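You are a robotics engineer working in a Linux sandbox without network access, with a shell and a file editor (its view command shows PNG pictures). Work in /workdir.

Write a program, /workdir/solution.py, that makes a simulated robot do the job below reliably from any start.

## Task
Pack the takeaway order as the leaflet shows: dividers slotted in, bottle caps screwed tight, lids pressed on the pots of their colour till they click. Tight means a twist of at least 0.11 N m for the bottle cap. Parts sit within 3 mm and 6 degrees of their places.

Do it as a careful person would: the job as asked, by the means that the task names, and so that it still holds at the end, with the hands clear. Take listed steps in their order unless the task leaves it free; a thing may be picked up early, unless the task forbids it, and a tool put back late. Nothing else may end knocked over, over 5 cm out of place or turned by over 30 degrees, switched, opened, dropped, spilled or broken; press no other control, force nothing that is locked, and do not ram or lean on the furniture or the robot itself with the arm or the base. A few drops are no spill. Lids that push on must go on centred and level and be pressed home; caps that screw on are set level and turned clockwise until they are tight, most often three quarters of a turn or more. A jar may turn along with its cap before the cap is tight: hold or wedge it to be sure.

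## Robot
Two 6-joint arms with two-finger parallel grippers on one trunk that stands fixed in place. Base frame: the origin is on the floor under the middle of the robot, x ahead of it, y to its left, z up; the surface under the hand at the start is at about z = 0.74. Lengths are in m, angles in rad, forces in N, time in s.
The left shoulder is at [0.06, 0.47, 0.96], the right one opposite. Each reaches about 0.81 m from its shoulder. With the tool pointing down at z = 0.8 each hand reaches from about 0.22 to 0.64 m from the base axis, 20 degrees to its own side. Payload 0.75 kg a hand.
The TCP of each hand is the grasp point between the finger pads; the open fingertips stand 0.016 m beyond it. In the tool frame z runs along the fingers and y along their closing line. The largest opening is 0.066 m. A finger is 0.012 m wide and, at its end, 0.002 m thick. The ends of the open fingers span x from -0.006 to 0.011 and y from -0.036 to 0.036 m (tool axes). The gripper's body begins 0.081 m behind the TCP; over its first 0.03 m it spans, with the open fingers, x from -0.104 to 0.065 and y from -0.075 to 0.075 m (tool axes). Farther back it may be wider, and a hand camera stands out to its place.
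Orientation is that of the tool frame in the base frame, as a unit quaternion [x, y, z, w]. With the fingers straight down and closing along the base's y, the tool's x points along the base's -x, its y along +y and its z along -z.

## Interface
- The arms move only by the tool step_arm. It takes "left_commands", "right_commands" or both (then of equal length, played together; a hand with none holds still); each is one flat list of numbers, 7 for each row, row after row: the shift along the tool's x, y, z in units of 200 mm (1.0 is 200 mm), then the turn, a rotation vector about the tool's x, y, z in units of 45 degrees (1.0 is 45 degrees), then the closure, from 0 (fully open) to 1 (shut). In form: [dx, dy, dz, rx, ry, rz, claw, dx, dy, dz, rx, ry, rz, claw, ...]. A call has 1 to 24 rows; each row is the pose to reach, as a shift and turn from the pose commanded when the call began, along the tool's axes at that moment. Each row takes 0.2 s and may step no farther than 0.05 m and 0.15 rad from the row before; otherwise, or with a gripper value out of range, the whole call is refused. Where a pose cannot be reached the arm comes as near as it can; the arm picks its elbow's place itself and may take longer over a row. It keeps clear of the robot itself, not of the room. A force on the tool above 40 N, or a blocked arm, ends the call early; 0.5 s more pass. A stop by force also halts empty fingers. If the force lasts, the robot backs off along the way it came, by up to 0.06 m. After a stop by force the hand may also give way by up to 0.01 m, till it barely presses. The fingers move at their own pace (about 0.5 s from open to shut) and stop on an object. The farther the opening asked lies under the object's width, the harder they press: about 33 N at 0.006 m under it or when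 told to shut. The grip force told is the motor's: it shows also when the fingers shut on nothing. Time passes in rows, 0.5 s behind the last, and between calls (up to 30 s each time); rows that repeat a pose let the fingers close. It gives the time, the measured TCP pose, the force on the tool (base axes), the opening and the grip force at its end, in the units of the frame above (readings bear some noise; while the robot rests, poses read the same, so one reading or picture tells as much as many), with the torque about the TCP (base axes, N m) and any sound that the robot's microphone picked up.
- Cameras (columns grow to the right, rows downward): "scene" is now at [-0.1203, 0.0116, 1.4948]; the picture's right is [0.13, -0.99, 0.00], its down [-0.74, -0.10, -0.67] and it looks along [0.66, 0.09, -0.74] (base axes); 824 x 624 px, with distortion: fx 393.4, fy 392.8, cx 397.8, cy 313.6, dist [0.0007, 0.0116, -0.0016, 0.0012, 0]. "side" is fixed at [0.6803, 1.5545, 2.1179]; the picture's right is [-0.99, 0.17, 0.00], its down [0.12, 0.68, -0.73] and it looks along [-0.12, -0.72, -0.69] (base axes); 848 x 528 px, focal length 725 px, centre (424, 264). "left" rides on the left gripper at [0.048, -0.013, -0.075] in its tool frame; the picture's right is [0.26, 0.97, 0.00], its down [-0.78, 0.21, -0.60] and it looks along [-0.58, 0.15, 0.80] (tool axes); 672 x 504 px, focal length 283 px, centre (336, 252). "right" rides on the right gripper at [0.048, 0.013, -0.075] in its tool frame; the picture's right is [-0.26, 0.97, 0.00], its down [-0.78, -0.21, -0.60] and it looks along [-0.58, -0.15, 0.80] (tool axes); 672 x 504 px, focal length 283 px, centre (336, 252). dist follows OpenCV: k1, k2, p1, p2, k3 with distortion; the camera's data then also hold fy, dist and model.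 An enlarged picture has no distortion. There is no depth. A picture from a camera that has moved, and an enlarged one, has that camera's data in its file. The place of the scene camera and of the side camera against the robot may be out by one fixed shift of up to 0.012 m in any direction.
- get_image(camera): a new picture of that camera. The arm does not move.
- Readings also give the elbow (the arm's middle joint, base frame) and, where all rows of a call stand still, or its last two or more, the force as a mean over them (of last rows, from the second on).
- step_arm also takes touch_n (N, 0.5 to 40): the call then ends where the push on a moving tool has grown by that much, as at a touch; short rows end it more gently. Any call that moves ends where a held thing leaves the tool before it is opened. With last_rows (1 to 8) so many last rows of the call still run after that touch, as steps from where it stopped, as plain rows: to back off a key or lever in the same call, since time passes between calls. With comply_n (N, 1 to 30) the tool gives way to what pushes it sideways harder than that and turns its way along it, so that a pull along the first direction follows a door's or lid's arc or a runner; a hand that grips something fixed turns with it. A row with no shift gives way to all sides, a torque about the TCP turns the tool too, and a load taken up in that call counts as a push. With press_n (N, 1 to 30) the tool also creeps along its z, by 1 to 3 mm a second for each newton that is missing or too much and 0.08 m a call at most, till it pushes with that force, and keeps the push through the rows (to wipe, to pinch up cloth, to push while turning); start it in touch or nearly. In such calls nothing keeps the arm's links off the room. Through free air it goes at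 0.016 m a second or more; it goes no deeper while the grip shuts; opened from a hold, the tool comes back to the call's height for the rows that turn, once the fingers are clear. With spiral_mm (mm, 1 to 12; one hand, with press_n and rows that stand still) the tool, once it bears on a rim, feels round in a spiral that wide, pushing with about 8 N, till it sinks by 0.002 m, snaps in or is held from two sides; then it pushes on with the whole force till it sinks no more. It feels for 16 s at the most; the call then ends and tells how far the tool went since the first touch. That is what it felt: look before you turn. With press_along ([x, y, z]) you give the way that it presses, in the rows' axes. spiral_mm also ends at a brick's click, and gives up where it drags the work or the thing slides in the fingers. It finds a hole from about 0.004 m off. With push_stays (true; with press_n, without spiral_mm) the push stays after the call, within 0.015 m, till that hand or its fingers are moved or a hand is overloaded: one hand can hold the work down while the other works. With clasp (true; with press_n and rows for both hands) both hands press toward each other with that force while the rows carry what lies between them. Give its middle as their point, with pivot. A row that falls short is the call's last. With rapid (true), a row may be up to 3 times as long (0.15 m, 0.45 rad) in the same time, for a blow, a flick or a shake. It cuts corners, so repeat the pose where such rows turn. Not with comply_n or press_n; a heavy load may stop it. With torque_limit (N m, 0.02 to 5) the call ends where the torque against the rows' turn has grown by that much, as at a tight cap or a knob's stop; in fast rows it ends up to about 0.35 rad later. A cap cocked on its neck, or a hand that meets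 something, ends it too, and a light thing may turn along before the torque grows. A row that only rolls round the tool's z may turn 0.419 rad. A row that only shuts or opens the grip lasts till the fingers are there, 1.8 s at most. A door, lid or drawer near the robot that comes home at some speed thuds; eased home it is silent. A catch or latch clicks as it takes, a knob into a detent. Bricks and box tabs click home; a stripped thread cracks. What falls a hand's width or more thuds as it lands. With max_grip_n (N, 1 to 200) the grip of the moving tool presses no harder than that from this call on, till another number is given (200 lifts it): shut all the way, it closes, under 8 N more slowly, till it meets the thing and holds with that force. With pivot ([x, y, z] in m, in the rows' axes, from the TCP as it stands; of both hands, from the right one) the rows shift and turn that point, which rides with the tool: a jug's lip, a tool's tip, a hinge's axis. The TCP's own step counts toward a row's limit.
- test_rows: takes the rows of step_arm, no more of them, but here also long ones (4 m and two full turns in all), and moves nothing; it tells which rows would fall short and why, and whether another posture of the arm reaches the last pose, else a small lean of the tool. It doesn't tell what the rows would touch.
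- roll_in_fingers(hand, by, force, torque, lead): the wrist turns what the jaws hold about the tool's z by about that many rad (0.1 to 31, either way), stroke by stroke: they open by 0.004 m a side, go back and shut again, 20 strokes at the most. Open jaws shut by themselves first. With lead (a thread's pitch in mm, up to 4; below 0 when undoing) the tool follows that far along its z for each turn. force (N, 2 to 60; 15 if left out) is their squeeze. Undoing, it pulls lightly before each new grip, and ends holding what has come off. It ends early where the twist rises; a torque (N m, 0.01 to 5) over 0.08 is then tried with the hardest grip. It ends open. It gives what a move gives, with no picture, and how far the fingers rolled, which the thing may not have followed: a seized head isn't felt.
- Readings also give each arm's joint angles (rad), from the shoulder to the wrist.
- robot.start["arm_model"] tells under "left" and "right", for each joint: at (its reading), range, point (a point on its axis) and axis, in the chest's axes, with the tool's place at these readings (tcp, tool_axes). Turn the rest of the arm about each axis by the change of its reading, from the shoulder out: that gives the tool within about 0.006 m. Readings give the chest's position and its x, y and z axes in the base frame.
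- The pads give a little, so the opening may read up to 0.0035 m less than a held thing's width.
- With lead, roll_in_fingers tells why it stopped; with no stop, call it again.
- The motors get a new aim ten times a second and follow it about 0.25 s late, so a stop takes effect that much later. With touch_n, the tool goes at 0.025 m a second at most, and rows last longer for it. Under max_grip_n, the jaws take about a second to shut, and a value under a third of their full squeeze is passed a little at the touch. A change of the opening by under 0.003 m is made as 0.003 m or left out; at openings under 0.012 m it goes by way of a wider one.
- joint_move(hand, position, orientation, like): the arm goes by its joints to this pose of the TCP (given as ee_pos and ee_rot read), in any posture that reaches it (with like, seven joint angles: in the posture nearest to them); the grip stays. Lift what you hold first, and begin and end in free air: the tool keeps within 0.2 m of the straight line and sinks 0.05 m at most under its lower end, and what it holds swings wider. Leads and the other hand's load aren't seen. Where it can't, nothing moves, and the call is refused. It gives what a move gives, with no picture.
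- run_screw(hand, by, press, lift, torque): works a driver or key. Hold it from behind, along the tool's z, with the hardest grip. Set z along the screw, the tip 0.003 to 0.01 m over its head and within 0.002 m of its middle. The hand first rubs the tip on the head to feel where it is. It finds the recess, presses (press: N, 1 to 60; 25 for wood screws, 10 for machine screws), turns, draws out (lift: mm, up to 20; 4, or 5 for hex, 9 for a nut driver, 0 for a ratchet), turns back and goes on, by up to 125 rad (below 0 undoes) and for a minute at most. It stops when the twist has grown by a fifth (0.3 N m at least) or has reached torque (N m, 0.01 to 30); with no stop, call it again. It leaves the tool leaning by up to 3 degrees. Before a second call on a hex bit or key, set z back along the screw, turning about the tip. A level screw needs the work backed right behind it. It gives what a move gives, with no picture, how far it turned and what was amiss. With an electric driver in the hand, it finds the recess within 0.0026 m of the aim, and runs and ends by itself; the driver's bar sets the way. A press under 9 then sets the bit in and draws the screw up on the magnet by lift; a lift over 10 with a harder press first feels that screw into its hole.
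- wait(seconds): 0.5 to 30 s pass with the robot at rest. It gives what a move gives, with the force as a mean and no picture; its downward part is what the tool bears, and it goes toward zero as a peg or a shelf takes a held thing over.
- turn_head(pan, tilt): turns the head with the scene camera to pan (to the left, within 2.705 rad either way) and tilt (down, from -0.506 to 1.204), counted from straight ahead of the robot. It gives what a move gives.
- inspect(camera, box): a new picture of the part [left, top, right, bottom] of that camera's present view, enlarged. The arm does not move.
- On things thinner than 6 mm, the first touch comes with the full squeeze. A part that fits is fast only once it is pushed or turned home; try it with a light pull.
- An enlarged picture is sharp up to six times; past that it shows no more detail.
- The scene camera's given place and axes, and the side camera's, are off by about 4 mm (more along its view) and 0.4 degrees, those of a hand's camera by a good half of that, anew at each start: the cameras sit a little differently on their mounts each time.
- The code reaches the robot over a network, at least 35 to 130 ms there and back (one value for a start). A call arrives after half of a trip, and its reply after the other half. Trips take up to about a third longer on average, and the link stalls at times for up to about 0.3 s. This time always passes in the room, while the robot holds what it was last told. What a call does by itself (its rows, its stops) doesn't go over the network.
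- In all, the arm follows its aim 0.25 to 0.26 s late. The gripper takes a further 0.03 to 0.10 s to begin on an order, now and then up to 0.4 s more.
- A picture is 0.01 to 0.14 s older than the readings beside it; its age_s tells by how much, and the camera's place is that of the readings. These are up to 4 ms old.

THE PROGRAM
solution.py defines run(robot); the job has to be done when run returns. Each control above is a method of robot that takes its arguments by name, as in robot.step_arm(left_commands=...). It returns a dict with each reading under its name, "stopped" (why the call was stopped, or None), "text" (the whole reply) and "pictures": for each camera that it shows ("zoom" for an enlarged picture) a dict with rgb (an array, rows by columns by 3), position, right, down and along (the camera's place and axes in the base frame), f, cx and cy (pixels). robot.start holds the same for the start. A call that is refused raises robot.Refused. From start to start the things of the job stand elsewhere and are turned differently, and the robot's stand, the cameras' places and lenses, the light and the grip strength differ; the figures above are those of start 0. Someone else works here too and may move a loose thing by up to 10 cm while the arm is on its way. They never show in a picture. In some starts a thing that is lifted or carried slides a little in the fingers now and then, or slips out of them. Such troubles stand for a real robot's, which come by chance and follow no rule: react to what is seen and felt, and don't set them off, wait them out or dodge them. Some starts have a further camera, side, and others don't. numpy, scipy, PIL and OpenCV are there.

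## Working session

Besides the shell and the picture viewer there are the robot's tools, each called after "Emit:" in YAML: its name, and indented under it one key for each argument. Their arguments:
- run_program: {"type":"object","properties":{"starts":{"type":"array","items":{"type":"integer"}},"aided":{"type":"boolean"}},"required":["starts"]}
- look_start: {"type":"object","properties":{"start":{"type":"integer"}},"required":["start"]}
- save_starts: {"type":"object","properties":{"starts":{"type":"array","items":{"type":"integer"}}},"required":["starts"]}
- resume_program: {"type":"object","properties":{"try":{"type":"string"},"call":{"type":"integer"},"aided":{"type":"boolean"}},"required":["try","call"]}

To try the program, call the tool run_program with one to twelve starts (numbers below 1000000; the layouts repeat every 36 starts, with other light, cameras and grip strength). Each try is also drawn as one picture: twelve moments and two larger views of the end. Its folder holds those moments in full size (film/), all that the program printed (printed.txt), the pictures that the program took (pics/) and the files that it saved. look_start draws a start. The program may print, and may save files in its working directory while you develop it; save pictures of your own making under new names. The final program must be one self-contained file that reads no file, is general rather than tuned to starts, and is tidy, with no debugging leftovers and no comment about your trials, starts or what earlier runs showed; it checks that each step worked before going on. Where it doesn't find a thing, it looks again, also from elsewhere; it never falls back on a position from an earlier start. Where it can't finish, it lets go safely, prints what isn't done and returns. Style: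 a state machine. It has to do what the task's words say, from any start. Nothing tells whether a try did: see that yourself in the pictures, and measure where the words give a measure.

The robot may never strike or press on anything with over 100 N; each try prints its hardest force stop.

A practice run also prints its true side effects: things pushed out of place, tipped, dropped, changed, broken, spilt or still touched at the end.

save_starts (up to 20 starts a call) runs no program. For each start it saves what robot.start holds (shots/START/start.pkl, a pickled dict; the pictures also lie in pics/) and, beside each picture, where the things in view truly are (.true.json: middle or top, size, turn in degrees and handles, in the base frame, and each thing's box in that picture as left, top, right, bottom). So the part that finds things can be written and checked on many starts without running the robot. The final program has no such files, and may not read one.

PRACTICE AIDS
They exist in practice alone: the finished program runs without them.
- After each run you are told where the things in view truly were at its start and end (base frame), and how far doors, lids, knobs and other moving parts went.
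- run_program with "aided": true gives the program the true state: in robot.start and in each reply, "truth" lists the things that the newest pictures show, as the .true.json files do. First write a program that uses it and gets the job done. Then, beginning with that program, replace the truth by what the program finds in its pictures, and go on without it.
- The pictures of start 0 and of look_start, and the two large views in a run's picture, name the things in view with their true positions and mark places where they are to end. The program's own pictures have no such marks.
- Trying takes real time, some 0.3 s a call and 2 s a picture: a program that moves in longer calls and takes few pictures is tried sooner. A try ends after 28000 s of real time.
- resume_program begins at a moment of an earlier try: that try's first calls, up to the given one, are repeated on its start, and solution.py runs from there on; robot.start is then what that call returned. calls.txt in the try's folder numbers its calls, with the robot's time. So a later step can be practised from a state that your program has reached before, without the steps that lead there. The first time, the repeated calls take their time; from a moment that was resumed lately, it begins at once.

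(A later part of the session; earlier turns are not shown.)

```bash
cd /workdir && cat src/80_job.py
```

```text
# --------------------------------------------------------------------------------------------------------- job

TABLE_VIEWS = [box((200, 800), (-600, 820), (740, 860))] + [box((200, 800), ys, (740, 800))
                                                            for ys in ((-220, 380), (-620, -100), (260, 840))]
CARRIER_VIEW = box((-140, 140), (-70, 70), (0, 90))
IN_HAND = np.array([1, 0.5, 1, 15, 25, 10]) * MM
BLOCKED = 12.0          # N
PITCH = 3 * MM
TIGHT = 0.11            # N m
MOST_TROUBLES = 40


class State(Enum):
    SURVEY = auto()
    SEARCH = auto()
    ARRANGE = auto()
    CHOOSE = auto()
    APPROACH = auto()
    GRIP = auto()
    CARRY = auto()
    SET = auto()
    SCREW = auto()
    PRESS = auto()
    RELEASE = auto()
    CHECK = auto()
    RECOVER = auto()
    REVIEW = auto()
    GIVE_UP = auto()
    REPORT = auto()
    DONE = auto()


def watching(target, at):
    """A pose of the tool from which the hand's camera has a target in view, clear of the fingers."""
    d = np.subtract(target, at)
    return pose(pointing(np.arctan2(d[1], d[0]), np.arctan2(np.hypot(*d[:2]), -d[2]) - 22 * DEG), at)


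class Job:
    """The state machine. Each state is the method of its name, which returns the next state."""

    def __init__(self, robot):
        self.world = World(robot)
        self.steps = leaflet_steps()
        self.slots = list(itertools.chain(*self.steps))
        self.state = State.SURVEY
        self.move = None
        self.parked = set()
        self.arranged = self.reviewed = False
        self.troubles = self.streak = 0     # in all, and since the last move that went well

    def run(self):
        while self.state is not State.DONE:
            self.step()

    def step(self):
        try:
            self.state = getattr(self, self.state.name.lower())()
        except (Trouble, self.world.robot.Refused, np.linalg.LinAlgError) as trouble:
            print(f'{self.state.name.lower()}: {trouble}')
            self.troubles, self.streak = self.troubles + 1, self.streak + 1
            self.state = (State.REPORT if self.state is State.GIVE_UP else
                          State.GIVE_UP if self.troubles > MOST_TROUBLES else State.RECOVER)

    # ---- motion

    def follow(self, arm, joints):
        self.parked.discard(arm)
        reply = arm.follow(joints)
        if reply['stopped']:
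            raise Trouble(reply['stopped'])
        if arm.held and not arm.grips:
            raise Trouble(f'the {arm.held.kind} has left the fingers')

    def go(self, arm, path):
        self.follow(arm, arm.joints_for(np.array(resample([arm.pose, *path], 0.036, 0.12, ease=True))))

    def travel(self, arm, goal):
        """Takes the tool, over everything, to above a goal."""
        load = carry(arm.held.local, arm.held.shape.skin) if arm.held else np.zeros((0, 3))
        path = find_path(arm, goal, load, self.world.obstacles() + self.other(arm).bodies())
        if path is None:
            raise Trouble('there is no free way')
        if path[0, 2, 3] > arm.pose[2, 3] + 8 * MM:
            self.go(arm, path[:1])
        self.go(arm, path[1:])

    def park(self, arm):
        """Takes a hand out of the way, to its own side. What it holds stays upright."""
        if arm in self.parked:
            return
        if arm.held:
            x, y, _ = arm.held.position - arm.base.position
            aside = upright([0.42, 0.47 * arm.side, CRUISE + 0.02], yaw_of(arm.held.pose) - np.arctan2(y, x))
            self.travel(arm, aside @ inv(arm.held.local))
        else:
            self.travel(arm, watching([0.43, 0.08, 0.76], [0.25, 0.48 * arm.side, 1.1]))
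        self.parked.add(arm)

    def other(self, arm):
        return self.world.arms[arm is self.world.arms[0]]

    def reach(self, arm, frame, goal, speed=0.03):
        """Moves a frame that is fixed in the tool straight to a goal, at so much a row."""
        far = norm((arm.pose @ frame - goal)[:3, 3]) > 2 * speed
        self.follow(arm, arm.joints_for(np.array(resample([arm.pose, goal @ inv(frame)], speed, 0.1, ease=far))))

    def settle(self, arm, frame, goal, tolerance, slack):
        """Brings such a frame to a goal, within a tolerance along the goal's x and y, and a slack in height."""
        for _ in range(6):
            miss = carry(inv(goal), (arm.pose @ frame)[:3, 3])
            fix = arm.wrist_fix(frame, goal)
            near = abs(miss[2]) < slack and np.abs(fix - arm.reading).max() < 0.03
            if near and np.all(np.abs(miss[:2]) < tolerance) and lean_of(inv(goal) @ arm.pose @ frame) < 1.2 * DEG:
                return
            if near and lean_of(inv(goal) @ arm.pose_at(fix) @ frame) < 1 * DEG:
                self.follow(arm, [fix])
            else:
                self.reach(arm, frame, goal, 0.012)

    # ---- looking

    def look_over(self, views):
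        """Takes some pictures, each given by camera and region. Returns the things that showed in any of them."""
        seen = set()
        for camera, region in views:
            self.world.look(camera, region)
            seen |= {thing for thing in self.world.things if thing.fit and thing.fit.good}
        return seen

    def carrier_views(self, arms):
        region = carry(self.world.carrier.pose, CARRIER_VIEW)
        return [(self.world.scene, region)] + [(arm.camera, region) for arm in arms if not arm.held]

    def sight(self, within):
        """Makes sure with the hand's camera that the thing still stands about where it was."""
        thing, planned = self.move.thing, self.move.thing.position
        seen = self.look_over([(self.move.arm.camera, None)])
        if not thing.known or thing not in seen or norm(thing.position - planned) > within:
            raise Trouble(f'the {thing.kind} is not where it was')

    def watch(self, closely=True):
        """Looks at the held thing over its place; a divider is edge on to its own hand, so also from elsewhere."""
        move, world, planned = self.move, self.world, self.move.target
        views = self.carrier_views([self.other(move.arm)]) if closely and 'divider' in move.thing.kind else []
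        seen = self.look_over(views + [(move.arm.camera, None)])
        if move.onto and (not move.onto.known or norm((move.target - planned)[:3, 3]) > 15 * MM):
            raise Trouble(f'the {move.onto.kind} is not where it was')
        if closely and move.thing not in seen:
            raise Trouble(f'the {move.thing.kind} does not show in the fingers')
        if closely and move.onto and not seen & {world.carrier, *world.riders(world.carrier)}:
            raise Trouble(f'the {move.onto.kind} does not show')

    # ---- handling

    def take(self):
        """Lowers the open fingers round the thing, with a last look on the way, and closes them."""
        move = self.move
        arm, thing, grip, frame = move.arm, move.thing, move.grip, inv(move.grasp)
        room = np.array([4, np.clip((arm.opening / MM - grip.width) / 2 - 2.5, 1, 3)]) * MM
        above = shift(z=max(self.world.top(thing) - grip.height * MM, 0) + 7 * MM)
        self.reach(arm, frame, above @ move.source, 0.012)
        self.sight(4 * MM)
        self.settle(arm, frame, above @ move.source, room, 4 * MM)
        self.settle(arm, frame, move.source, np.array([2, 1.2]) * MM, 2 * MM)
        arm.grip(0, max_grip_n=grip.force)
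        if not max(grip.width - 5, 0.5) < arm.opening / MM < grip.width + (25 if move.purpose is Purpose.TIP else 3):
            raise Trouble(f'the fingers have missed the {thing.kind}')

    def let_go(self, arm, grip):
        arm.lag = np.clip(arm.lag, -FRICTION, FRICTION)
        arm.grip(max(grip.width * MM, arm.opening) + grip.slack * MM)
        arm.held = None
        self.go(arm, [shift(z=grip.rise) @ arm.pose])

    def gates(self):
        return np.array(self.move.grip.gates if self.move.slot else ()).reshape(-1, 3) * MM

    def height(self):
        return (self.move.thing.pose - self.move.target)[2, 3]

    def sink(self, to, below):
        """Lowers the held thing towards a height, leaning on it a little if need be. Tells whether it got below another."""
        move = self.move
        for extra in (0, 2 * MM, 4 * MM):
            self.reach(move.arm, move.thing.local, shift(z=to - extra) @ move.target, 0.006)
            if self.height() < below or move.arm.force[2] > BLOCKED:
                break
        return self.height() < below

    def line_up(self, height, tolerance, slack):
        move = self.move
        self.settle(move.arm, move.thing.local, shift(z=height) @ move.target, tolerance, slack)

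    def enter(self, gate, *tolerance):
        """Lines the held thing up just above an opening and lowers it through."""
        self.line_up(gate + 6 * MM, tolerance, 3 * MM)
        return self.sink(gate - 6 * MM, gate - 3 * MM)

    def land(self):
        """Stands the held thing on its place; where nothing guides it, it is lined up just above that."""
        move = self.move
        if move.slot and (move.slot.below or 'long' in move.thing.kind):
            return 'lid' in move.thing.kind or self.sink(-1 * MM, 2 * MM)
        tolerance = (1 if move.slot else 4) * MM
        for _ in range(3):
            self.line_up(3.5 * MM, tolerance, 2 * MM)
            if not self.sink(-1 * MM, 1.5 * MM):
                return False
            if norm((move.thing.pose - move.target)[:2, 3]) < 1.5 * tolerance:
                break
        return True

    def seat(self):
        """Takes the move's thing to be at its goal."""
        move, thing = self.move, self.move.thing
        if move.slot:
            thing.reset(move.onto, move.place @ spin(move.set_turn), move.grip.play)
            move.slot.thing, thing.slot = thing, move.slot
        else:
            thing.attach(None)
            thing.loosen(sigmas(1, 1.5, 1.5, 1))

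    def clicked(self):
        return 'lid' in self.move.thing.kind and any(word in self.world.sounds for word in ('snap', 'click'))

    def mourn(self, thing):
        """A thing that has slipped out is expected in the place below the hand, if there is one, or else on the table."""
        move, spot = self.move, thing.position
        thing.parent.held = None
        if move.slot and move.thing is thing and norm((move.target[:3, 3] - spot)[:2]) < 0.02:
            self.seat()
        elif thing.origin[0] is self.world.rack and norm((carry(self.world.rack.pose, thing.origin[1][:3, 3]) - spot)[:2]) < 0.02:
            thing.reset(*thing.origin, move.grip.play)
        else:
            self.world.lose(thing)

    # ---- states

    def survey(self):
        """Looks over the table with the hands out of the way. A thing in trouble that doesn't show is given up as lost."""
        world, thing = self.world, self.move and self.move.thing
        for arm in sorted(world.arms, key=lambda arm: arm.held is not None):
            self.park(arm)
        seen = self.look_over([(world.scene, region) for region in TABLE_VIEWS] + [(arm.camera, None) for arm in world.arms])
        if thing and thing.known and thing not in seen:
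            region = carry(thing.pose, thing.shape.body.corners * 2)
            if thing not in self.look_over([(camera, region) for camera in world.cameras]) and not thing.carried_by:
                world.lose(thing)
        return State.SEARCH if world.missing() else State.ARRANGE

    def search(self):
        """Looks for what is missing with the hands' cameras, from several places above the table."""
        world = self.world
        for arm in world.arms:
            for x, y, ahead in ((0.3, 0.6, 0.12), (0.36, 0.42, 0.25), (0.28, 0.28, 0.08), (0.33, 0.14, 0.22)):
                if world.missing() and not arm.held:
                    self.travel(arm, watching([x + ahead, (1.4 * y - 0.2) * arm.side, TABLE], [x, y * arm.side, 1.03]))
                    self.look_over([(arm.camera, None), (world.scene, TABLE_VIEWS[2 + (arm.side > 0)])])
            self.park(arm)
        if not world.carrier.known:
            raise Trouble('the carrier is nowhere to be seen')
        return State.ARRANGE

    def arrange(self):
        """Either long side of the carrier may be its back: takes the one that leaves the hands more room."""
        if self.arranged:
            return State.CHOOSE
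        world, planner = self.world, Planner(self.world)
        costs = []
        for flip in FLIPS:
            obstacles, cost = [(PLATFORM, np.eye(4)), (world.carrier.shape.body, world.carrier.pose)], 0.0
            for slot in self.slots:
                M = world.carrier.pose @ spin(flip) @ (slot.below.place if slot.below else np.eye(4)) @ slot.place
                thing, grip = next(t for t in world.things if t.kind == slot.kind), GRIPS[slot.kind]
                cost += min(100, *[(grip.awkward + planner.setting(thing, M, arm, grip, obstacles).min(1)).min()
                                   for arm in world.arms]) * (3 if slot.kind == 'cap' else 1)
                obstacles.append((thing.shape.body, M))
            costs.append(cost)
        for slot in self.slots:
            if not slot.below:
                slot.place = spin(FLIPS[np.argmin(costs)]) @ slot.place
        self.arranged = True
        return State.CHOOSE

    def due(self, held):
        """The slots to work on: those for what is in a hand, else what is begun, else those of the leaflet's present step."""
        if held:
            return [slot for slot in self.slots if slot.due and slot.kind == held.kind and slot.thing in (None, held)]
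        for step in [[slot for slot in self.slots if slot.below and slot.thing]] + self.steps:
            slots = [slot for slot in step if slot.due]
            if slots:
                return [slot for slot in slots if slot.thing][:1] or slots
        return []

    def choose(self):
        """Of the slots that are due, the one that is hardest to fill comes first."""
        planner = Planner(self.world, min(2.0 * self.streak, 6))
        held = planner.holder and planner.holder.held
        moves = {slot: planner.next_move(slot) for slot in self.due(held)}
        if not moves and not held:
            return State.REPORT if self.reviewed else State.REVIEW
        slot = max(moves, key=lambda slot: (np.isfinite(moves[slot].cost), moves[slot].cost), default=None)
        self.move = moves[slot] if slot else planner.relay(held)
        self.world.sounds, self.reviewed = '', False
        if slot:
            slot.tries += 1 if np.isfinite(self.move.cost) else 4
        if np.isinf(self.move.cost):
            self.move = None
            raise Trouble(f'no hand can get at the {(slot or held).kind}')
        return State.CARRY if self.move.arm.held else State.APPROACH

    def approach(self):
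        move = self.move
        arm, grip = move.arm, move.grip
        if not self.other(arm).held:
            self.park(self.other(arm))
        arm.set_opening((grip.width + (grip.slack if move.purpose is Purpose.NUDGE else grip.spare)) * MM)
        self.travel(arm, shift(z=grip.rise) @ move.source @ move.grasp)
        for _ in range(3):
            self.sight(15 * MM)
            hover = shift(z=grip.rise) @ move.source
            if norm((arm.pose @ inv(move.grasp) - hover)[:3, 3]) < 8 * MM:
                break
            self.reach(arm, inv(move.grasp), hover, 0.015)
        return {Purpose.SCREW: State.SCREW, Purpose.PRESS: State.PRESS}.get(move.purpose, State.GRIP)

    def grip(self):
        move, world = self.move, self.world
        arm, thing, giver = move.arm, move.thing, move.thing.carried_by
        self.take()
        off = to_twist(move.grasp @ inv(arm.pose) @ move.source)
        for rider in world.riders(thing):
            rider.local = spin(-move.pick_turn) @ rider.local
        thing.origin = thing.parent, thing.local
        thing.reset(arm, inv(move.grasp) @ from_twist(off * [1, 0, 1, 0, 1, 0]), IN_HAND)
        arm.held = thing
        if move.purpose is Purpose.NUDGE:
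            move.slot.nudges += 1
            world.look(arm.camera)
            return State.SET
        if giver:
            self.let_go(giver, move.grip)
            self.park(giver)
        else:
            self.go(arm, [shift(z=0.03) @ arm.pose])
        if move.purpose is Purpose.TIP:
            self.align(move)
            return State.CHOOSE
        world.look(arm.camera)
        return State.CARRY

    def align(self, move):
        """A toast that is gripped aslant tips towards the hand: finds out how far."""
        arm, thing = move.arm, move.thing
        tilt = np.arctan2(move.grasp[2, 1], abs(move.grasp[1, 1])) * np.sign(move.grasp[1, 1])
        pads = shift(z=move.grip.height * MM)
        thing.reset(arm, thing.local @ pads @ pose(turn(0, 0.8 * tilt)) @ inv(pads), sigmas(4, 4, 5, 2))
        thing.loosen(np.array([0, 0.02, 0, 0.3, 0, 0]) * abs(tilt))
        self.look_over([(arm.camera, None), (self.world.scene, carry(thing.pose, 2 * thing.shape.body.corners)), (arm.camera, None)])

    def carry(self):
        move = self.move
        arm, thing = move.arm, move.thing
        hover = shift(z=self.gates()[:, 0].max(initial=0) + 10 * MM)
        self.park(self.other(arm))
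        self.travel(arm, hover @ move.target @ inv(thing.local))
        if move.purpose is Purpose.OFFER:
            self.reach(arm, thing.local, move.target, 0.015)
            self.look_over([(camera, carry(thing.pose, 1.5 * thing.shape.body.corners))
                            for camera in (self.world.scene, self.other(arm).camera)])
            return State.CHOOSE
        self.watch(closely=False)
        for _ in range(3):
            self.reach(arm, thing.local, hover @ move.target, 0.015)
            self.watch()
            if norm((thing.pose - hover @ move.target)[:3, 3]) < 5 * MM:
                break
        return State.SET

    def set(self):
        """Takes the thing down through every opening to its place. Where it catches, it goes back up and looks again."""
        move, world, gates = self.move, self.world, self.gates()
        arm, thing = move.arm, move.thing
        for _ in range(4):
            if all(self.enter(*gate) for gate in gates[gates[:, 0] < self.height()]) and self.land():
                return State.RELEASE
            passed = gates[gates[:, 0] > self.height() - 6 * MM, 0]
            self.reach(arm, thing.local, shift(z=max([self.height(), *passed[-1:]]) + 8 * MM) @ move.target)
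            world.carrier.loosen(sigmas(1.5, 0, 0, 0.7))
            thing.loosen(np.array([0.7, 0.2, 1.5, 5, 50, 5]) * MM)
            self.watch()
        raise Trouble(f'the {thing.kind} does not go in')

    def screw(self):
        """One stroke. The hand bears down so that the bottle stays put; a cap that keeps resisting the twist is tight."""
        move = self.move
        arm, slot = move.arm, move.slot
        self.take()
        axis = self.world.carrier.pose @ slot.below.place
        start = upright(axis[:3, 3], yaw_of(move.source))
        push, turned = Push(arm, inv(move.grasp)), 0.0
        while turned < move.span - 20 * DEG and not slot.fast:
            force = np.interp(slot.turned / (2 * np.pi), [0.9, 1.2, 2, 3], [12, 19, 19, 24])
            push.build(start @ spin(-turned), force)
            angles = np.arange(turned, min(turned + 61 * DEG, move.span + 0.01), 7.5 * DEG)
            reply = push.step(shift(z=-PITCH * angles / (2 * np.pi)) @ start @ spin(-angles), force, torque_limit=TIGHT)
            more = wrap(yaw_of(start) - yaw_of(arm.pose @ push.frame) - turned)
            turned, slot.turned = turned + more, slot.turned + more
            slot.stops = slot.stops + 1 if reply['stopped'] else 0
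            slot.fast = slot.stops == 3
            if not reply['stopped']:
                arm.slacken(arm.lag * [1, 1, 1, 1, 1, 0])
        arm.slacken(np.zeros(6))
        return State.RELEASE

    def press(self):
        """Presses on the lid's middle with the shut fingers, ever harder, till it clicks."""
        move = self.move
        arm, frame = move.arm, inv(move.grasp)
        self.settle(arm, frame, shift(z=4 * MM) @ move.source, 1.5 * MM, 2 * MM)
        self.reach(arm, frame, shift(z=-2 * MM) @ move.source, 0.006)
        push, spot = Push(arm, frame), arm.pose @ frame
        for force in range(6, 31, 3):
            if self.clicked() or push.step(np.array([spot, spot]), force)['stopped']:
                break
        arm.slacken(np.zeros(6))
        return State.RELEASE

    def release(self):
        move = self.move
        if move.arm.held:
            self.seat()
        self.let_go(move.arm, move.grip)
        return State.CHECK

    def check(self):
        """Looks at what the hand has left, and at what it may have disturbed."""
        move, world = self.move, self.world
        if move.slot:
            world.carrier.loosen(sigmas(2, 0, 0, 1))
            for thing in world.riders(world.carrier):
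                near = thing is move.thing or move.thing.rides_on(thing)
                thing.loosen(GRIPS[thing.kind].play * (0.6 if near else 0.15))
        seen = self.look_over([(move.arm.camera, None)])
        if move.slot and self.clicked():
            move.slot.fast = True
        if move.thing not in seen:
            raise Trouble(f'the {move.thing.kind} does not show where it was left')
        if move.purpose is Purpose.PRESS and not move.slot.fast:
            raise Trouble(f'the {move.thing.kind} has not clicked')
        self.streak = 0
        return State.CHOOSE

    def recover(self):
        """Stops pushing, opens hands that carry nothing, and doubts the poses of the things that were in play."""
        move, world = self.move, self.world
        for arm in world.arms:
            if arm not in self.parked:
                arm.slacken(np.zeros(6))
            if arm.held and not arm.grips:
                self.mourn(arm.held)
            if not arm.held and arm not in self.parked:
                arm.grip(arm.opening + 9 * MM)
        if move:
            roots = {thing.root for thing in (move.thing, move.onto) if thing and not thing.carried_by}
            for thing in roots:
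                thing.loosen(ON_TABLE * [1, 1, 0, 0, 0, 1])
            if move.thing not in roots:
                move.thing.loosen(2 * (SLIDE if move.thing.carried_by else GRIPS[move.thing.kind].play))
        return State.SURVEY

    def review(self):
        """With the hands clear, measures every part afresh."""
        world = self.world
        for arm in world.arms:
            self.park(arm)
        world.carrier.loosen(sigmas(2, 0, 0, 1))
        for thing in world.riders(world.carrier):
            thing.loosen(0.3 * GRIPS[thing.kind].play)
        self.look_over(self.carrier_views(world.arms))
        self.reviewed = True
        return State.CHOOSE

    def give_up(self):
        """Lowers what a hand holds till it touches something, lets go of it and takes the hands away."""
        for arm in self.world.arms:
            if arm.held:
                down = shift(z=TABLE - 3 * MM - arm.held.position[2]) @ arm.pose
                arm.follow(arm.joints_for(np.array(resample([arm.pose, down], 0.01, 0.1))), touch_n=12)
                self.let_go(arm, GRIPS[arm.held.kind])
        for arm in self.world.arms:
            self.park(arm)
        return State.REPORT

    def report(self):
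        undone = [slot.lack for slot in self.slots if not slot.done]
        print('Not done: ' + '; '.join(undone) + '.' if undone else 'The order is packed.')
        return State.DONE


def run(robot):
    Job(robot).run()
```

```bash
cd /workdir && cat src/55_arm.py src/60_world.py
```

```text
# --------------------------------------------------------------------------------------------------------- arm

JOINT_BIAS = np.array([0.7, 0.35, 0.5, 2.3, 2.0, 2.5]) * DEG
JOINT_DRIFT = np.array([0.07, 0.1, 0.12, 0.18, 0.18, 0.15]) * DEG
FRICTION = np.array([2.3, 14.0, 5.5, 3.4, 3.3, 2.5]) * 1e-3     # by how much each joint trails its command, rad
STIFFNESS = np.array([200, 300, 250, 50, 50, 15.0])             # N m per rad


class Trouble(Exception):
    """A step didn't work out."""


def blend(a, b, t):
    """The pose at share t of the way from a to b, with the wrist's centre going straight."""
    R = a[:3, :3] @ Rotation.from_rotvec(t * to_twist(inv(a) @ b)[3:]).as_matrix()
    wrist = (1 - t) * carry(a, [0, 0, -HAND]) + t * carry(b, [0, 0, -HAND])
    return pose(R, wrist + HAND * R[:, 2])


def length_in_rows(a, b, stride, swing):
    x = to_twist(inv(a) @ b)
    return max(norm(x[:3]) / stride, norm(x[3:]) / swing)


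def resample(path, stride, swing, ease=False):
    """Evenly timed poses along a path, without its first one."""
    run = np.r_[0, np.cumsum([length_in_rows(a, b, stride, swing) + 1e-6 for a, b in zip(path, path[1:])])]
    if ease:
        t = np.linspace(0, 1, int(np.ceil(1.5 * run[-1])) + 2)[1:]
        marks = run[-1] * t * t * (3 - 2 * t)
    else:
        marks = np.concatenate([np.linspace(a, b, int(np.ceil(b - a)) + 1)[1:] for a, b in zip(run, run[1:])])
    legs = np.clip(np.searchsorted(run, marks - 1e-9) - 1, 0, len(path) - 2)
    return [blend(path[k], path[k + 1], (m - run[k]) / (run[k + 1] - run[k])) for k, m in zip(legs, marks)]


class Arm:
    """One arm: where it truly is, and moves that make up for the friction in its joints."""

    def __init__(self, world, name):
        self.world, self.name, self.side = world, name, SIDES[name]
        self.base = Frame(world.belief, pose(p=shoulder(self.side)), sigmas(6, 2, 0.12, 0.05))
        self.bias = JointError(world.belief, JOINT_BIAS)
        self.drift = JointError(world.belief, JOINT_DRIFT)
        mount = from_twist(np.array(CAMERA_MOUNTS[name]))
        self.camera = Camera(world.belief, name, mount, sigmas(3, 4, 0.3, 0.3), self)
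        self.palm = Body(*PALM, carry(mount, LENS_HOUSING))
        self.reading = None
        self.lag = np.zeros(6)          # command minus reading
        self.claw = 0.0
        self.held = None

    def read(self, reply):
        q = np.delete(reply[self.name + '_joint angles'], 2)
        _, _, tool, axes, points = link_poses(self.side, q)
        J = np.cross(axes, tool[:3, 3] - points).T
        missing = reply[self.name + '_ee_pos'] - shoulder(self.side) - tool[:3, 3]
        q = q + J.T @ np.linalg.solve(J @ J.T + 0.01 * np.eye(3), missing)
        if self.reading is not None:
            way = norm((q - self.reading) * [1, 1, 1, 0.6, 0.6, 0.4])
            keep = np.exp(-way / 1.2) if way > 2e-3 else 1.0
            self.drift.value = self.drift.value * keep
            self.world.belief.loosen(self.drift, JOINT_DRIFT * np.sqrt(1 - keep ** 2), keep)
        self.reading = q
        self.opening = reply[self.name + '_grip_width']
        self.force = np.array(reply[self.name + '_contact_force'])
        self.torque = np.array(reply[self.name + '_ft_torque'])

    @property
    def error(self):
        return self.bias.value + self.drift.value

    @property
    def pose(self):
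        return self.pose_at(self.reading)

    @property
    def grips(self):
        """Whether the fingers still stand as far apart as the held thing is wide."""
        return self.opening > max(0.6 * self.held.shape.size[1] - 4 * MM, 0.5 * MM)

    def pose_at(self, reading):
        return self.base.pose @ forward(self.side, reading + self.error)

    def sensitivity(self):
        _, _, _, axes, points = link_poses(self.side, self.reading + self.error)
        J = self.base.sensitivity()
        J[:, self.bias.span] = J[:, self.drift.span] = adjoint(self.base.pose) @ np.c_[np.cross(points, axes), axes].T
        return J

    def finger(self, s):
        return self.pose @ shift(y=s * self.opening / 2)

    def bodies(self):
        upper, forearm, tool = self.base.pose @ link_poses(self.side, self.reading + self.error)[:3]
        return [(FINGER_BODIES[1], self.finger(1)), (FINGER_BODIES[-1], self.finger(-1)), (self.palm, tool),
                (FOREARM_BODY, forearm), (UPPER_ARM_BODY, upper)]

    def joints_for(self, tools):
        return inverse(self.side, inv(self.base.pose) @ tools) - self.error

    def reaches(self, tools, margin=0.0):
        q = self.joints_for(tools)
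        return np.all((q >= JOINT_LOW + margin) & (q <= JOINT_HIGH - margin), -1)

    def send(self, commands, **options):
        """Plays commanded poses, given as they would read, in one call."""
        start = inv(forward(self.side, self.reading + self.lag))
        rows = [np.r_[to_twist(start @ c) / np.repeat([0.2, np.pi / 4], 3), self.claw] for c in commands]
        reply = self.world.robot.step_arm(**{self.name + '_commands': np.ravel(rows).tolist()}, **options)
        self.world.read(reply)
        return reply

    def follow(self, joints, **options):
        """Takes the joints through these readings. Each is led by as much as it trails in its direction."""
        last, lag, commands = self.reading, self.lag, [forward(self.side, self.reading + self.lag)]
        marks = []
        for q in joints:
            way = np.sign(q - last) * (np.abs(q - last) > 6e-4)
            lag, last = np.where(way == 0, lag, way * FRICTION), np.where(way == 0, last, q)
            steps = resample([commands[-1], forward(self.side, last + lag)], 0.046, 0.14)
            commands += steps
            marks += [way] * len(steps)
        for k in range(0, len(marks), 24):
            before, part = self.reading, commands[k + 1:k + 25]
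            reply = self.send(part, **options)
            self.note_lag(part[-1], self.reading - before, marks[k:k + 24], reply['stopped'])
            if reply['stopped']:
                break
        return reply

    def note_lag(self, command, moved, ways, stopped):
        """A joint that has just turned trails by its friction; what else it lacks is sag, or chance if the move was short."""
        way = np.zeros(6)
        for step in ways:
            way = np.where(step == 0, way, step)
        lag = wrap(inverse(self.side, command) - self.reading)
        trust = np.clip(np.abs(moved).max() / 0.15, 0.4, 1) * (way != 0)
        self.lag = np.zeros(6) if stopped else lag + trust * (way * FRICTION - lag)

    def wrist_fix(self, frame, goal):
        """Joint readings at which the wrist alone has put a frame in the tool straight above a goal, and turned like it."""
        M = self.pose @ frame
        axes, points = link_poses(self.side, self.reading + self.error)[3:]
        rates = np.c_[np.cross(axes, M[:3, 3] - self.base.position - points)[:, :2], axes[:, 2]]
        miss = np.r_[(goal - M)[:2, 3], wrap(yaw_of(goal) - yaw_of(M))]
        return self.reading + np.r_[0, 0, 0, np.linalg.solve(rates[3:].T, miss)]

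    def slacken(self, lag):
        """Takes the command back to so far from the readings, so that the arm stops pushing."""
        self.send(resample([forward(self.side, self.reading + x) for x in (self.lag, lag)], 0.008, 0.14))
        self.lag = lag

    def set_opening(self, opening):
        self.claw = float(np.clip(1 - opening / OPENING, 0, 1))

    def grip(self, opening, **options):
        self.set_opening(opening)
        return self.send([forward(self.side, self.reading + self.lag)], **options)


class Push:
    """A frame in an arm's tool that bears straight down on something, at whatever height it rests."""

    def __init__(self, arm, frame):
        self.arm, self.frame = arm, frame
        self.force = 0.0
        self.friction = FRICTION * np.sign(self.give(arm.reading).round(5))
        self.trim = np.zeros(6)

    def give(self, q):
        """By how much the joints yield to each newton."""
        _, _, tool, axes, points = link_poses(self.arm.side, q)
        return -np.cross(axes, (tool @ self.frame)[:3, 3] - points)[:, 2] / STIFFNESS

    def joints(self, goals):
        height = (self.arm.pose @ self.frame)[2, 3]
        return self.arm.joints_for(shift(z=height - goals[0][2, 3]) @ goals @ inv(self.frame))

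    def step(self, goals, force, **options):
        """Takes the frame from over the first goal through the others, and makes up for how far it was pushed aside."""
        arm, joints = self.arm, self.joints(goals)
        commands = [forward(arm.side, arm.reading + arm.lag)]
        for last, q in zip(joints, joints[1:]):
            self.friction = np.where(np.abs(q - last) > 1e-3, np.sign(q - last) * FRICTION, self.friction)
            commands.append(forward(arm.side, q + self.friction + force * self.give(q) + self.trim))
        reply = arm.send(resample(commands, 0.008, 0.14), **options)
        if reply['stopped']:
            self.force, arm.lag, self.trim = 0.0, np.zeros(6), np.zeros(6)
            self.friction = FRICTION * np.sign(self.give(arm.reading).round(5))
        else:
            self.force, arm.lag = force, wrap(inverse(arm.side, commands[-1]) - arm.reading)
            self.trim += 0.6 * (self.joints(goals[-1:])[0] - arm.reading) * [1, 1, 1, 1, 1, 0]
        return reply

    def build(self, goal, force):
        while self.force < force:
            if self.step(np.array([goal, goal]), min(self.force + 7, force))['stopped']:
                raise Trouble('the hand has met something hard')


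# ------------------------------------------------------------------------------------------------------- world

INVENTORY = (['carrier', 'leaflet', 'rack', 'long divider'] + 2 * ['short divider'] + 3 * ['bottle']
             + [c + part for part in (' pot', ' lid') for c in SAUCES] + 2 * ['toast'] + 3 * ['cap'])


ON_TABLE = sigmas(7, 0.4, 0.3, 6)
SLIDE = np.array([5, 0.3, 4, 10, 90, 10]) * MM      # of a thing in the fingers
RACK_SLOTS = [shift(0, y, 7 * MM) for y in (0.04, 0.0, -0.04)]
TABLE_LOW, TABLE_HIGH = np.array([0.17, -0.62]), np.array([0.86, 0.85])


def given_pose(picture):
    u, _, v = np.linalg.svd(np.stack([picture['right'], picture['down'], picture['along']], 1))
    return pose(u @ v, picture['position'])


class World:
    """What is known of the robot and the things, and the looking that keeps it up to date."""

    def __init__(self, robot):
        self.robot = robot
        self.rng = np.random.default_rng(0)
        self.belief = Filter()
        self.arms = [Arm(self, name) for name in SIDES]
        pictures = robot.start['pictures']
        self.scene = Camera(self.belief, 'scene', given_pose(pictures['scene']), sigmas(8, 10, 0.5, 0.5))
        self.cameras = [self.scene] + [arm.camera for arm in self.arms]
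        for camera in self.cameras:
            camera.lens = View(pictures[camera.name], np.ones(3))
            camera.lens.rgb = None
            camera.grey = np.full(3, 128.0)
        self.things = [Thing(self.belief, kind) for kind in INVENTORY]
        self.carrier, self.leaflet, self.rack = self.things[:3]
        for divider, slot in zip(self.things[3:6], RACK_SLOTS):
            divider.reset(self.rack, slot, sigmas(1, 0.4, 1, 0.5))
            divider.found = True
        self.table = np.array([[0.29, -0.25], [0.29, 0.25]])
        self.sounds = ''
        self.read(robot.start)

    def read(self, reply):
        self.sounds += reply.get('heard', '')
        for arm in self.arms:
            arm.read(reply)

    def photograph(self, camera, around=None):
        """A new picture, enlarged to the part that shows some points if they are given."""
        if around is None:
            reply = self.robot.get_image(camera=camera.name)
        else:
            lens = camera.lens
            pixels = lens.project(carry(inv(camera.pose), around))
            low, high = np.clip(pixels.min(0), 0, lens.size), np.clip(pixels.max(0), 0, lens.size)
            size = lens.size * np.clip(((high - low + 12) / lens.size).max(), 1 / 5, 0.98)
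            low = np.clip((low + high - size) / 2, 0, lens.size - size)
            reply = self.robot.inspect(camera=camera.name, box=[int(round(v)) for v in (*low, *(low + size))])
        self.sounds += reply.get('heard', '')
        return reply['pictures'][camera.name if around is None else 'zoom']

    def bodies(self, camera):
        """Everything that may stand in the way of a view: body, pose and the thing that it is, if any."""
        robot = [(PLATFORM, np.eye(4))] + [(body, M) for arm in self.arms for body, M in arm.bodies()
                                           if body is not arm.palm or camera is not arm.camera]
        return [(*part, None) for part in robot] + [(t.shape.body, t.pose, t) for t in self.things if t.known]

    def obstacles(self, *but):
        standing = [t for t in self.things if t.known and not t.carried_by
                    and not any(t is other or t.rides_on(other) for other in but)]
        return [(PLATFORM, np.eye(4))] + [(t.shape.body, t.pose) for t in standing]

    def on_table(self, points):
        """Whether points lie over that part of the table which is spanned by the things that have stood on it."""
        feet = [carry(t.pose, t.shape.body.corners)[:, :2] for t in self.things if t.known and t.parent is None]
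        feet = np.concatenate(feet + [self.table])
        hull = ConvexHull(feet)
        self.table = feet[hull.vertices]
        return np.all(points[..., :2] @ hull.equations[:, :2].T + hull.equations[:, 2] < 0, -1)

    def member(self, camera, thing, company, bodies):
        """A thing as one of a company that moves with its first, and the bodies that may hide it or blend with it."""
        C, M, shape = camera.pose, thing.pose, thing.shape
        ray = carry(M, shape.body.middle) - C[:3, 3]
        wide = np.arcsin(min(1, (shape.body.radius + 0.03) / norm(ray)))
        screens = []
        for body, B, other in bodies:
            towards = carry(B, body.middle) - C[:3, 3]
            apart = np.arccos(np.clip(ray @ towards / norm(ray) / norm(towards), -1, 1))
            near = norm(towards) < body.radius or apart < wide + np.arcsin(body.radius / norm(towards))
            if near and other is not thing:
                alike = other is not None and other.shape.colour in ALIKE[shape.colour]
                screens.append((body, inv(B) @ C, alike, inv(B) @ M if other in company else None))
        return shape, inv(company[0].pose) @ M, screens

    def group(self, camera, company):
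        bodies = self.bodies(camera)
        return [self.member(camera, thing, company, bodies) for thing in company]

    def riders(self, thing):
        return [other for other in self.things if other.rides_on(thing)]

    def top(self, thing):
        """The height of a thing with what rides on it."""
        return max(carry(inv(thing.pose) @ t.pose, t.shape.body.high)[2] for t in [thing, *self.riders(thing)])

    def missing(self):
        return [thing for thing in self.things if not thing.known]

    def fit(self, view, camera, thing, riders=(), jump=np.zeros(6)):
        group = self.group(camera, [thing, *riders])
        return fit_group(view, group, inv(camera.pose) @ thing.pose, thing.doubt(camera) + np.diag(jump ** 2), self.rng)

    def table_grey(self, camera, picture):
        view, C = View(picture, np.full(3, 128.0)), camera.pose
        pixels = np.stack(np.meshgrid(*[np.arange(8, n - 8, 12) for n in view.size]), -1).reshape(-1, 2)
        rays = np.c_[(pixels - view.centre) / view.f, np.ones(len(pixels))] @ C[:3, :3].T
        spots = C[:2, 3] + rays[:, :2] * (TABLE - C[2, 3]) / np.minimum(rays[:, 2:], -1e-3)
        free = ~view.covered([(body, inv(C) @ B) for body, B, *_ in self.bodies(camera)], 6)[pixels[:, 1], pixels[:, 0]]
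        colours = view.rgb[pixels[:, 1], pixels[:, 0]]
        tint = np.abs(colours / (colours.mean(1, keepdims=True) + 1) - camera.grey / camera.grey.mean()).max(1)
        bare = free & (tint < 0.14) & np.all((spots > [0.27, -0.4]) & (spots < [0.8, 0.62]), 1)
        if bare.sum() > 40:
            camera.grey = np.median(colours[bare], 0)
        return camera.grey

    def absorb(self, A, fit, floor):
        self.belief.update(A, *fit.damped(floor))

    def measure(self, view, camera, thing):
        """Fits a thing near where it is expected. The fit counts only if most of its edges show."""
        jump = SLIDE * isinstance(thing.parent, Arm)
        fit = self.fit(view, camera, thing, jump=jump)
        if fit and fit.good:
            blur = 0.3 * norm(thing.position - camera.position)
            floor = thing.shape.vagueness * sigmas(0.15 + blur, 0.3 + blur, 0.25, 0.1)
            doubt = thing.doubt(camera)
            if fit.evidence(floor, doubt + np.diag(jump ** 2)) > fit.evidence(floor, doubt) + 2:
                thing.loosen(jump)
            self.absorb(thing.sensitivity_from(camera), fit, floor)
        return fit

    def gone(self, thing):
        """Whether the latest picture lacks most edges of a thing and of what rides on it."""
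        fits = [t.fit for t in [thing, *self.riders(thing)] if t.fit]
        expected = sum(fit.expected for fit in fits)
        return expected >= 30 and sum(fit.matched for fit in fits) < 0.35 * expected

    def lose(self, thing):
        """Gives a thing up as missing from wherever it was."""
        if thing.slot:
            thing.slot.empty()
        thing.attach(None)
        thing.found = False

    def measure_fingers(self, view, arm):
        for s, shape in FINGER_SHAPES.items():
            M = inv(arm.camera.local) @ shift(y=s * arm.opening / 2)
            A = np.zeros((6, len(self.belief.cov)))
            A[:, arm.camera.span] = -adjoint(inv(M))
            fit = fit_group(view, [(shape, np.eye(4), [])], M, A @ self.belief.cov @ A.T, self.rng)
            if fit and fit.good:
                self.absorb(A, fit, sigmas(0.15, 0.2, 0.15, 0.15))

    def lock(self, view, camera, things):
        """Roughly finds a camera's pose from all standing things at once, so that no single one misleads it."""
        anchor, group = things[0], self.group(camera, things)
        M, cov = inv(camera.pose) @ anchor.pose, anchor.doubt(camera)
        edges = Edges(view, group, M)
        if len(edges) > 30 and edges.spread(cov) > 2.5:
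            fit = fit_group(view, group, M, cov, self.rng)
            if fit.share < 0.4:
                return False
            self.absorb(anchor.sensitivity_from(camera), fit, sigmas(1.5, 1.5, 0.4, 0.4))
        return True

    def look(self, camera, around=None):
        """Takes a picture, brings every thing in it up to date and searches it for those that are missing."""
        picture = self.photograph(camera, around)
        view = View(picture, self.table_grey(camera, picture))
        arm = camera.parent
        if arm and around is None and not arm.held:
            self.measure_fingers(view, arm)
        for thing in self.things:
            thing.fit = None
        known = [t for t in self.things if t.known and t is not self.leaflet]
        standing = [t for t in known if not t.carried_by]
        if arm and standing and not self.lock(view, camera, standing):
            return view
        for thing in known:
            thing.fit = self.measure(view, camera, thing)
        for thing in known:
            if thing.parent is None and self.gone(thing):
                self.lose(thing)
        for thing in self.things:
            if not thing.found:
                self.search(view, camera, thing)
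        return view

    def search(self, view, camera, thing):
        """Tries the likeliest few poses on the table for a missing thing and whatever rides on it."""
        to_camera, riders = inv(camera.pose), self.riders(thing)
        scale = view.f / norm(carry(to_camera, [0.45, camera.position[1], TABLE]))
        verdict = np.int8(view.shows(thing.shape.colour, scale))
        verdict[(verdict == 0) & (view.shows('table', scale) if riders else True)] = -1
        verdict[view.covered([(body, to_camera @ B) for body, B, *_ in self.bodies(camera)], 2)] = 0
        tried = []
        for M in self.proposals(view, to_camera, thing, verdict):
            if len(tried) < 5 and all(norm((M - other)[:3, 3]) > 0.02 or abs(wrap(yaw_of(M) - yaw_of(other), np.pi)) > 0.3
                                      for other in tried):
                tried.append(M)
        thing.found, best = True, None
        for M in tried + [M @ spin(np.pi) for M in tried if riders and not thing.shape.round]:
            thing.reset(None, M, ON_TABLE)
            fit = self.fit(view, camera, thing, riders)
            if fit and fit.good and fit.matched >= 20 and (best is None or fit.merit > best[0]):
                speaks_for, against = colour_match(view, thing.shape, to_camera @ M @ from_twist(fit.twist), verdict)
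                if against < 0.3 * speaks_for:
                    best = fit.merit, M @ from_twist(fit.twist)
            if best and best[0] > 0.75 and not riders:
                break
        thing.found = best is not None
        if best:
            thing.reset(None, upright([*best[1][:2, 3], TABLE], yaw_of(best[1])), ON_TABLE)
            thing.fit = self.fit(view, camera, thing, riders)
            if thing.fit and thing is not self.leaflet:
                thing.loosen(sigmas(50, 0, 0, 0))
                self.absorb(thing.sensitivity_from(camera), thing.fit, sigmas(0.8, 0.8, 0.4, 0.3))

    def proposals(self, view, to_camera, thing, verdict):
        """Poses on the table at which the picture has a thing's colour, the likeliest first."""
        shape = thing.shape
        step = np.clip(shape.body.radius / 8, 5 * MM, 10 * MM)
        x, y = np.meshgrid(*[np.arange(a, b, step) for a, b in zip(TABLE_LOW, TABLE_HIGH)])
        spots = np.c_[x.ravel(), y.ravel(), np.full(x.size, TABLE)]
        facing = -np.pi / 2 if thing.kind == 'leaflet' else 0.0
        seen = carry(to_camera, spots + turn(2, facing) @ shape.probes.mean(0))
        size = int(np.clip(view.f * shape.size[:2].min() / 2 / np.median(norm(seen, axis=1)), 3, 99))
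        density = cv2.blur(np.float32(verdict > 0), (size, size))
        spots = spots[view.look_up(density, seen) > 0.2]
        for other in self.things:
            if other.known:
                spots = spots[other.shape.body.distance(carry(inv(other.pose), spots + [0, 0, 2 * MM])) > 0.01]
        yaws = [0.0] if shape.round else facing + np.arange(-24, 25, 4) * DEG if facing else np.arange(-90, 90, 9) * DEG
        poses = upright(spots[:, None], np.array(yaws)).reshape(-1, 4, 4)
        merit = []
        for part in np.array_split(poses, 1 + len(poses) // 4000):
            speaks_for, against = colour_match(view, shape, to_camera @ part, verdict)
            merit.append(np.where((speaks_for > 0.3) & (against < 0.5 * speaks_for), speaks_for - against, 0))
        merit = np.concatenate(merit)
        order = np.argsort(-merit)[:1500]
        return poses[order[merit[order] > 0]]
```

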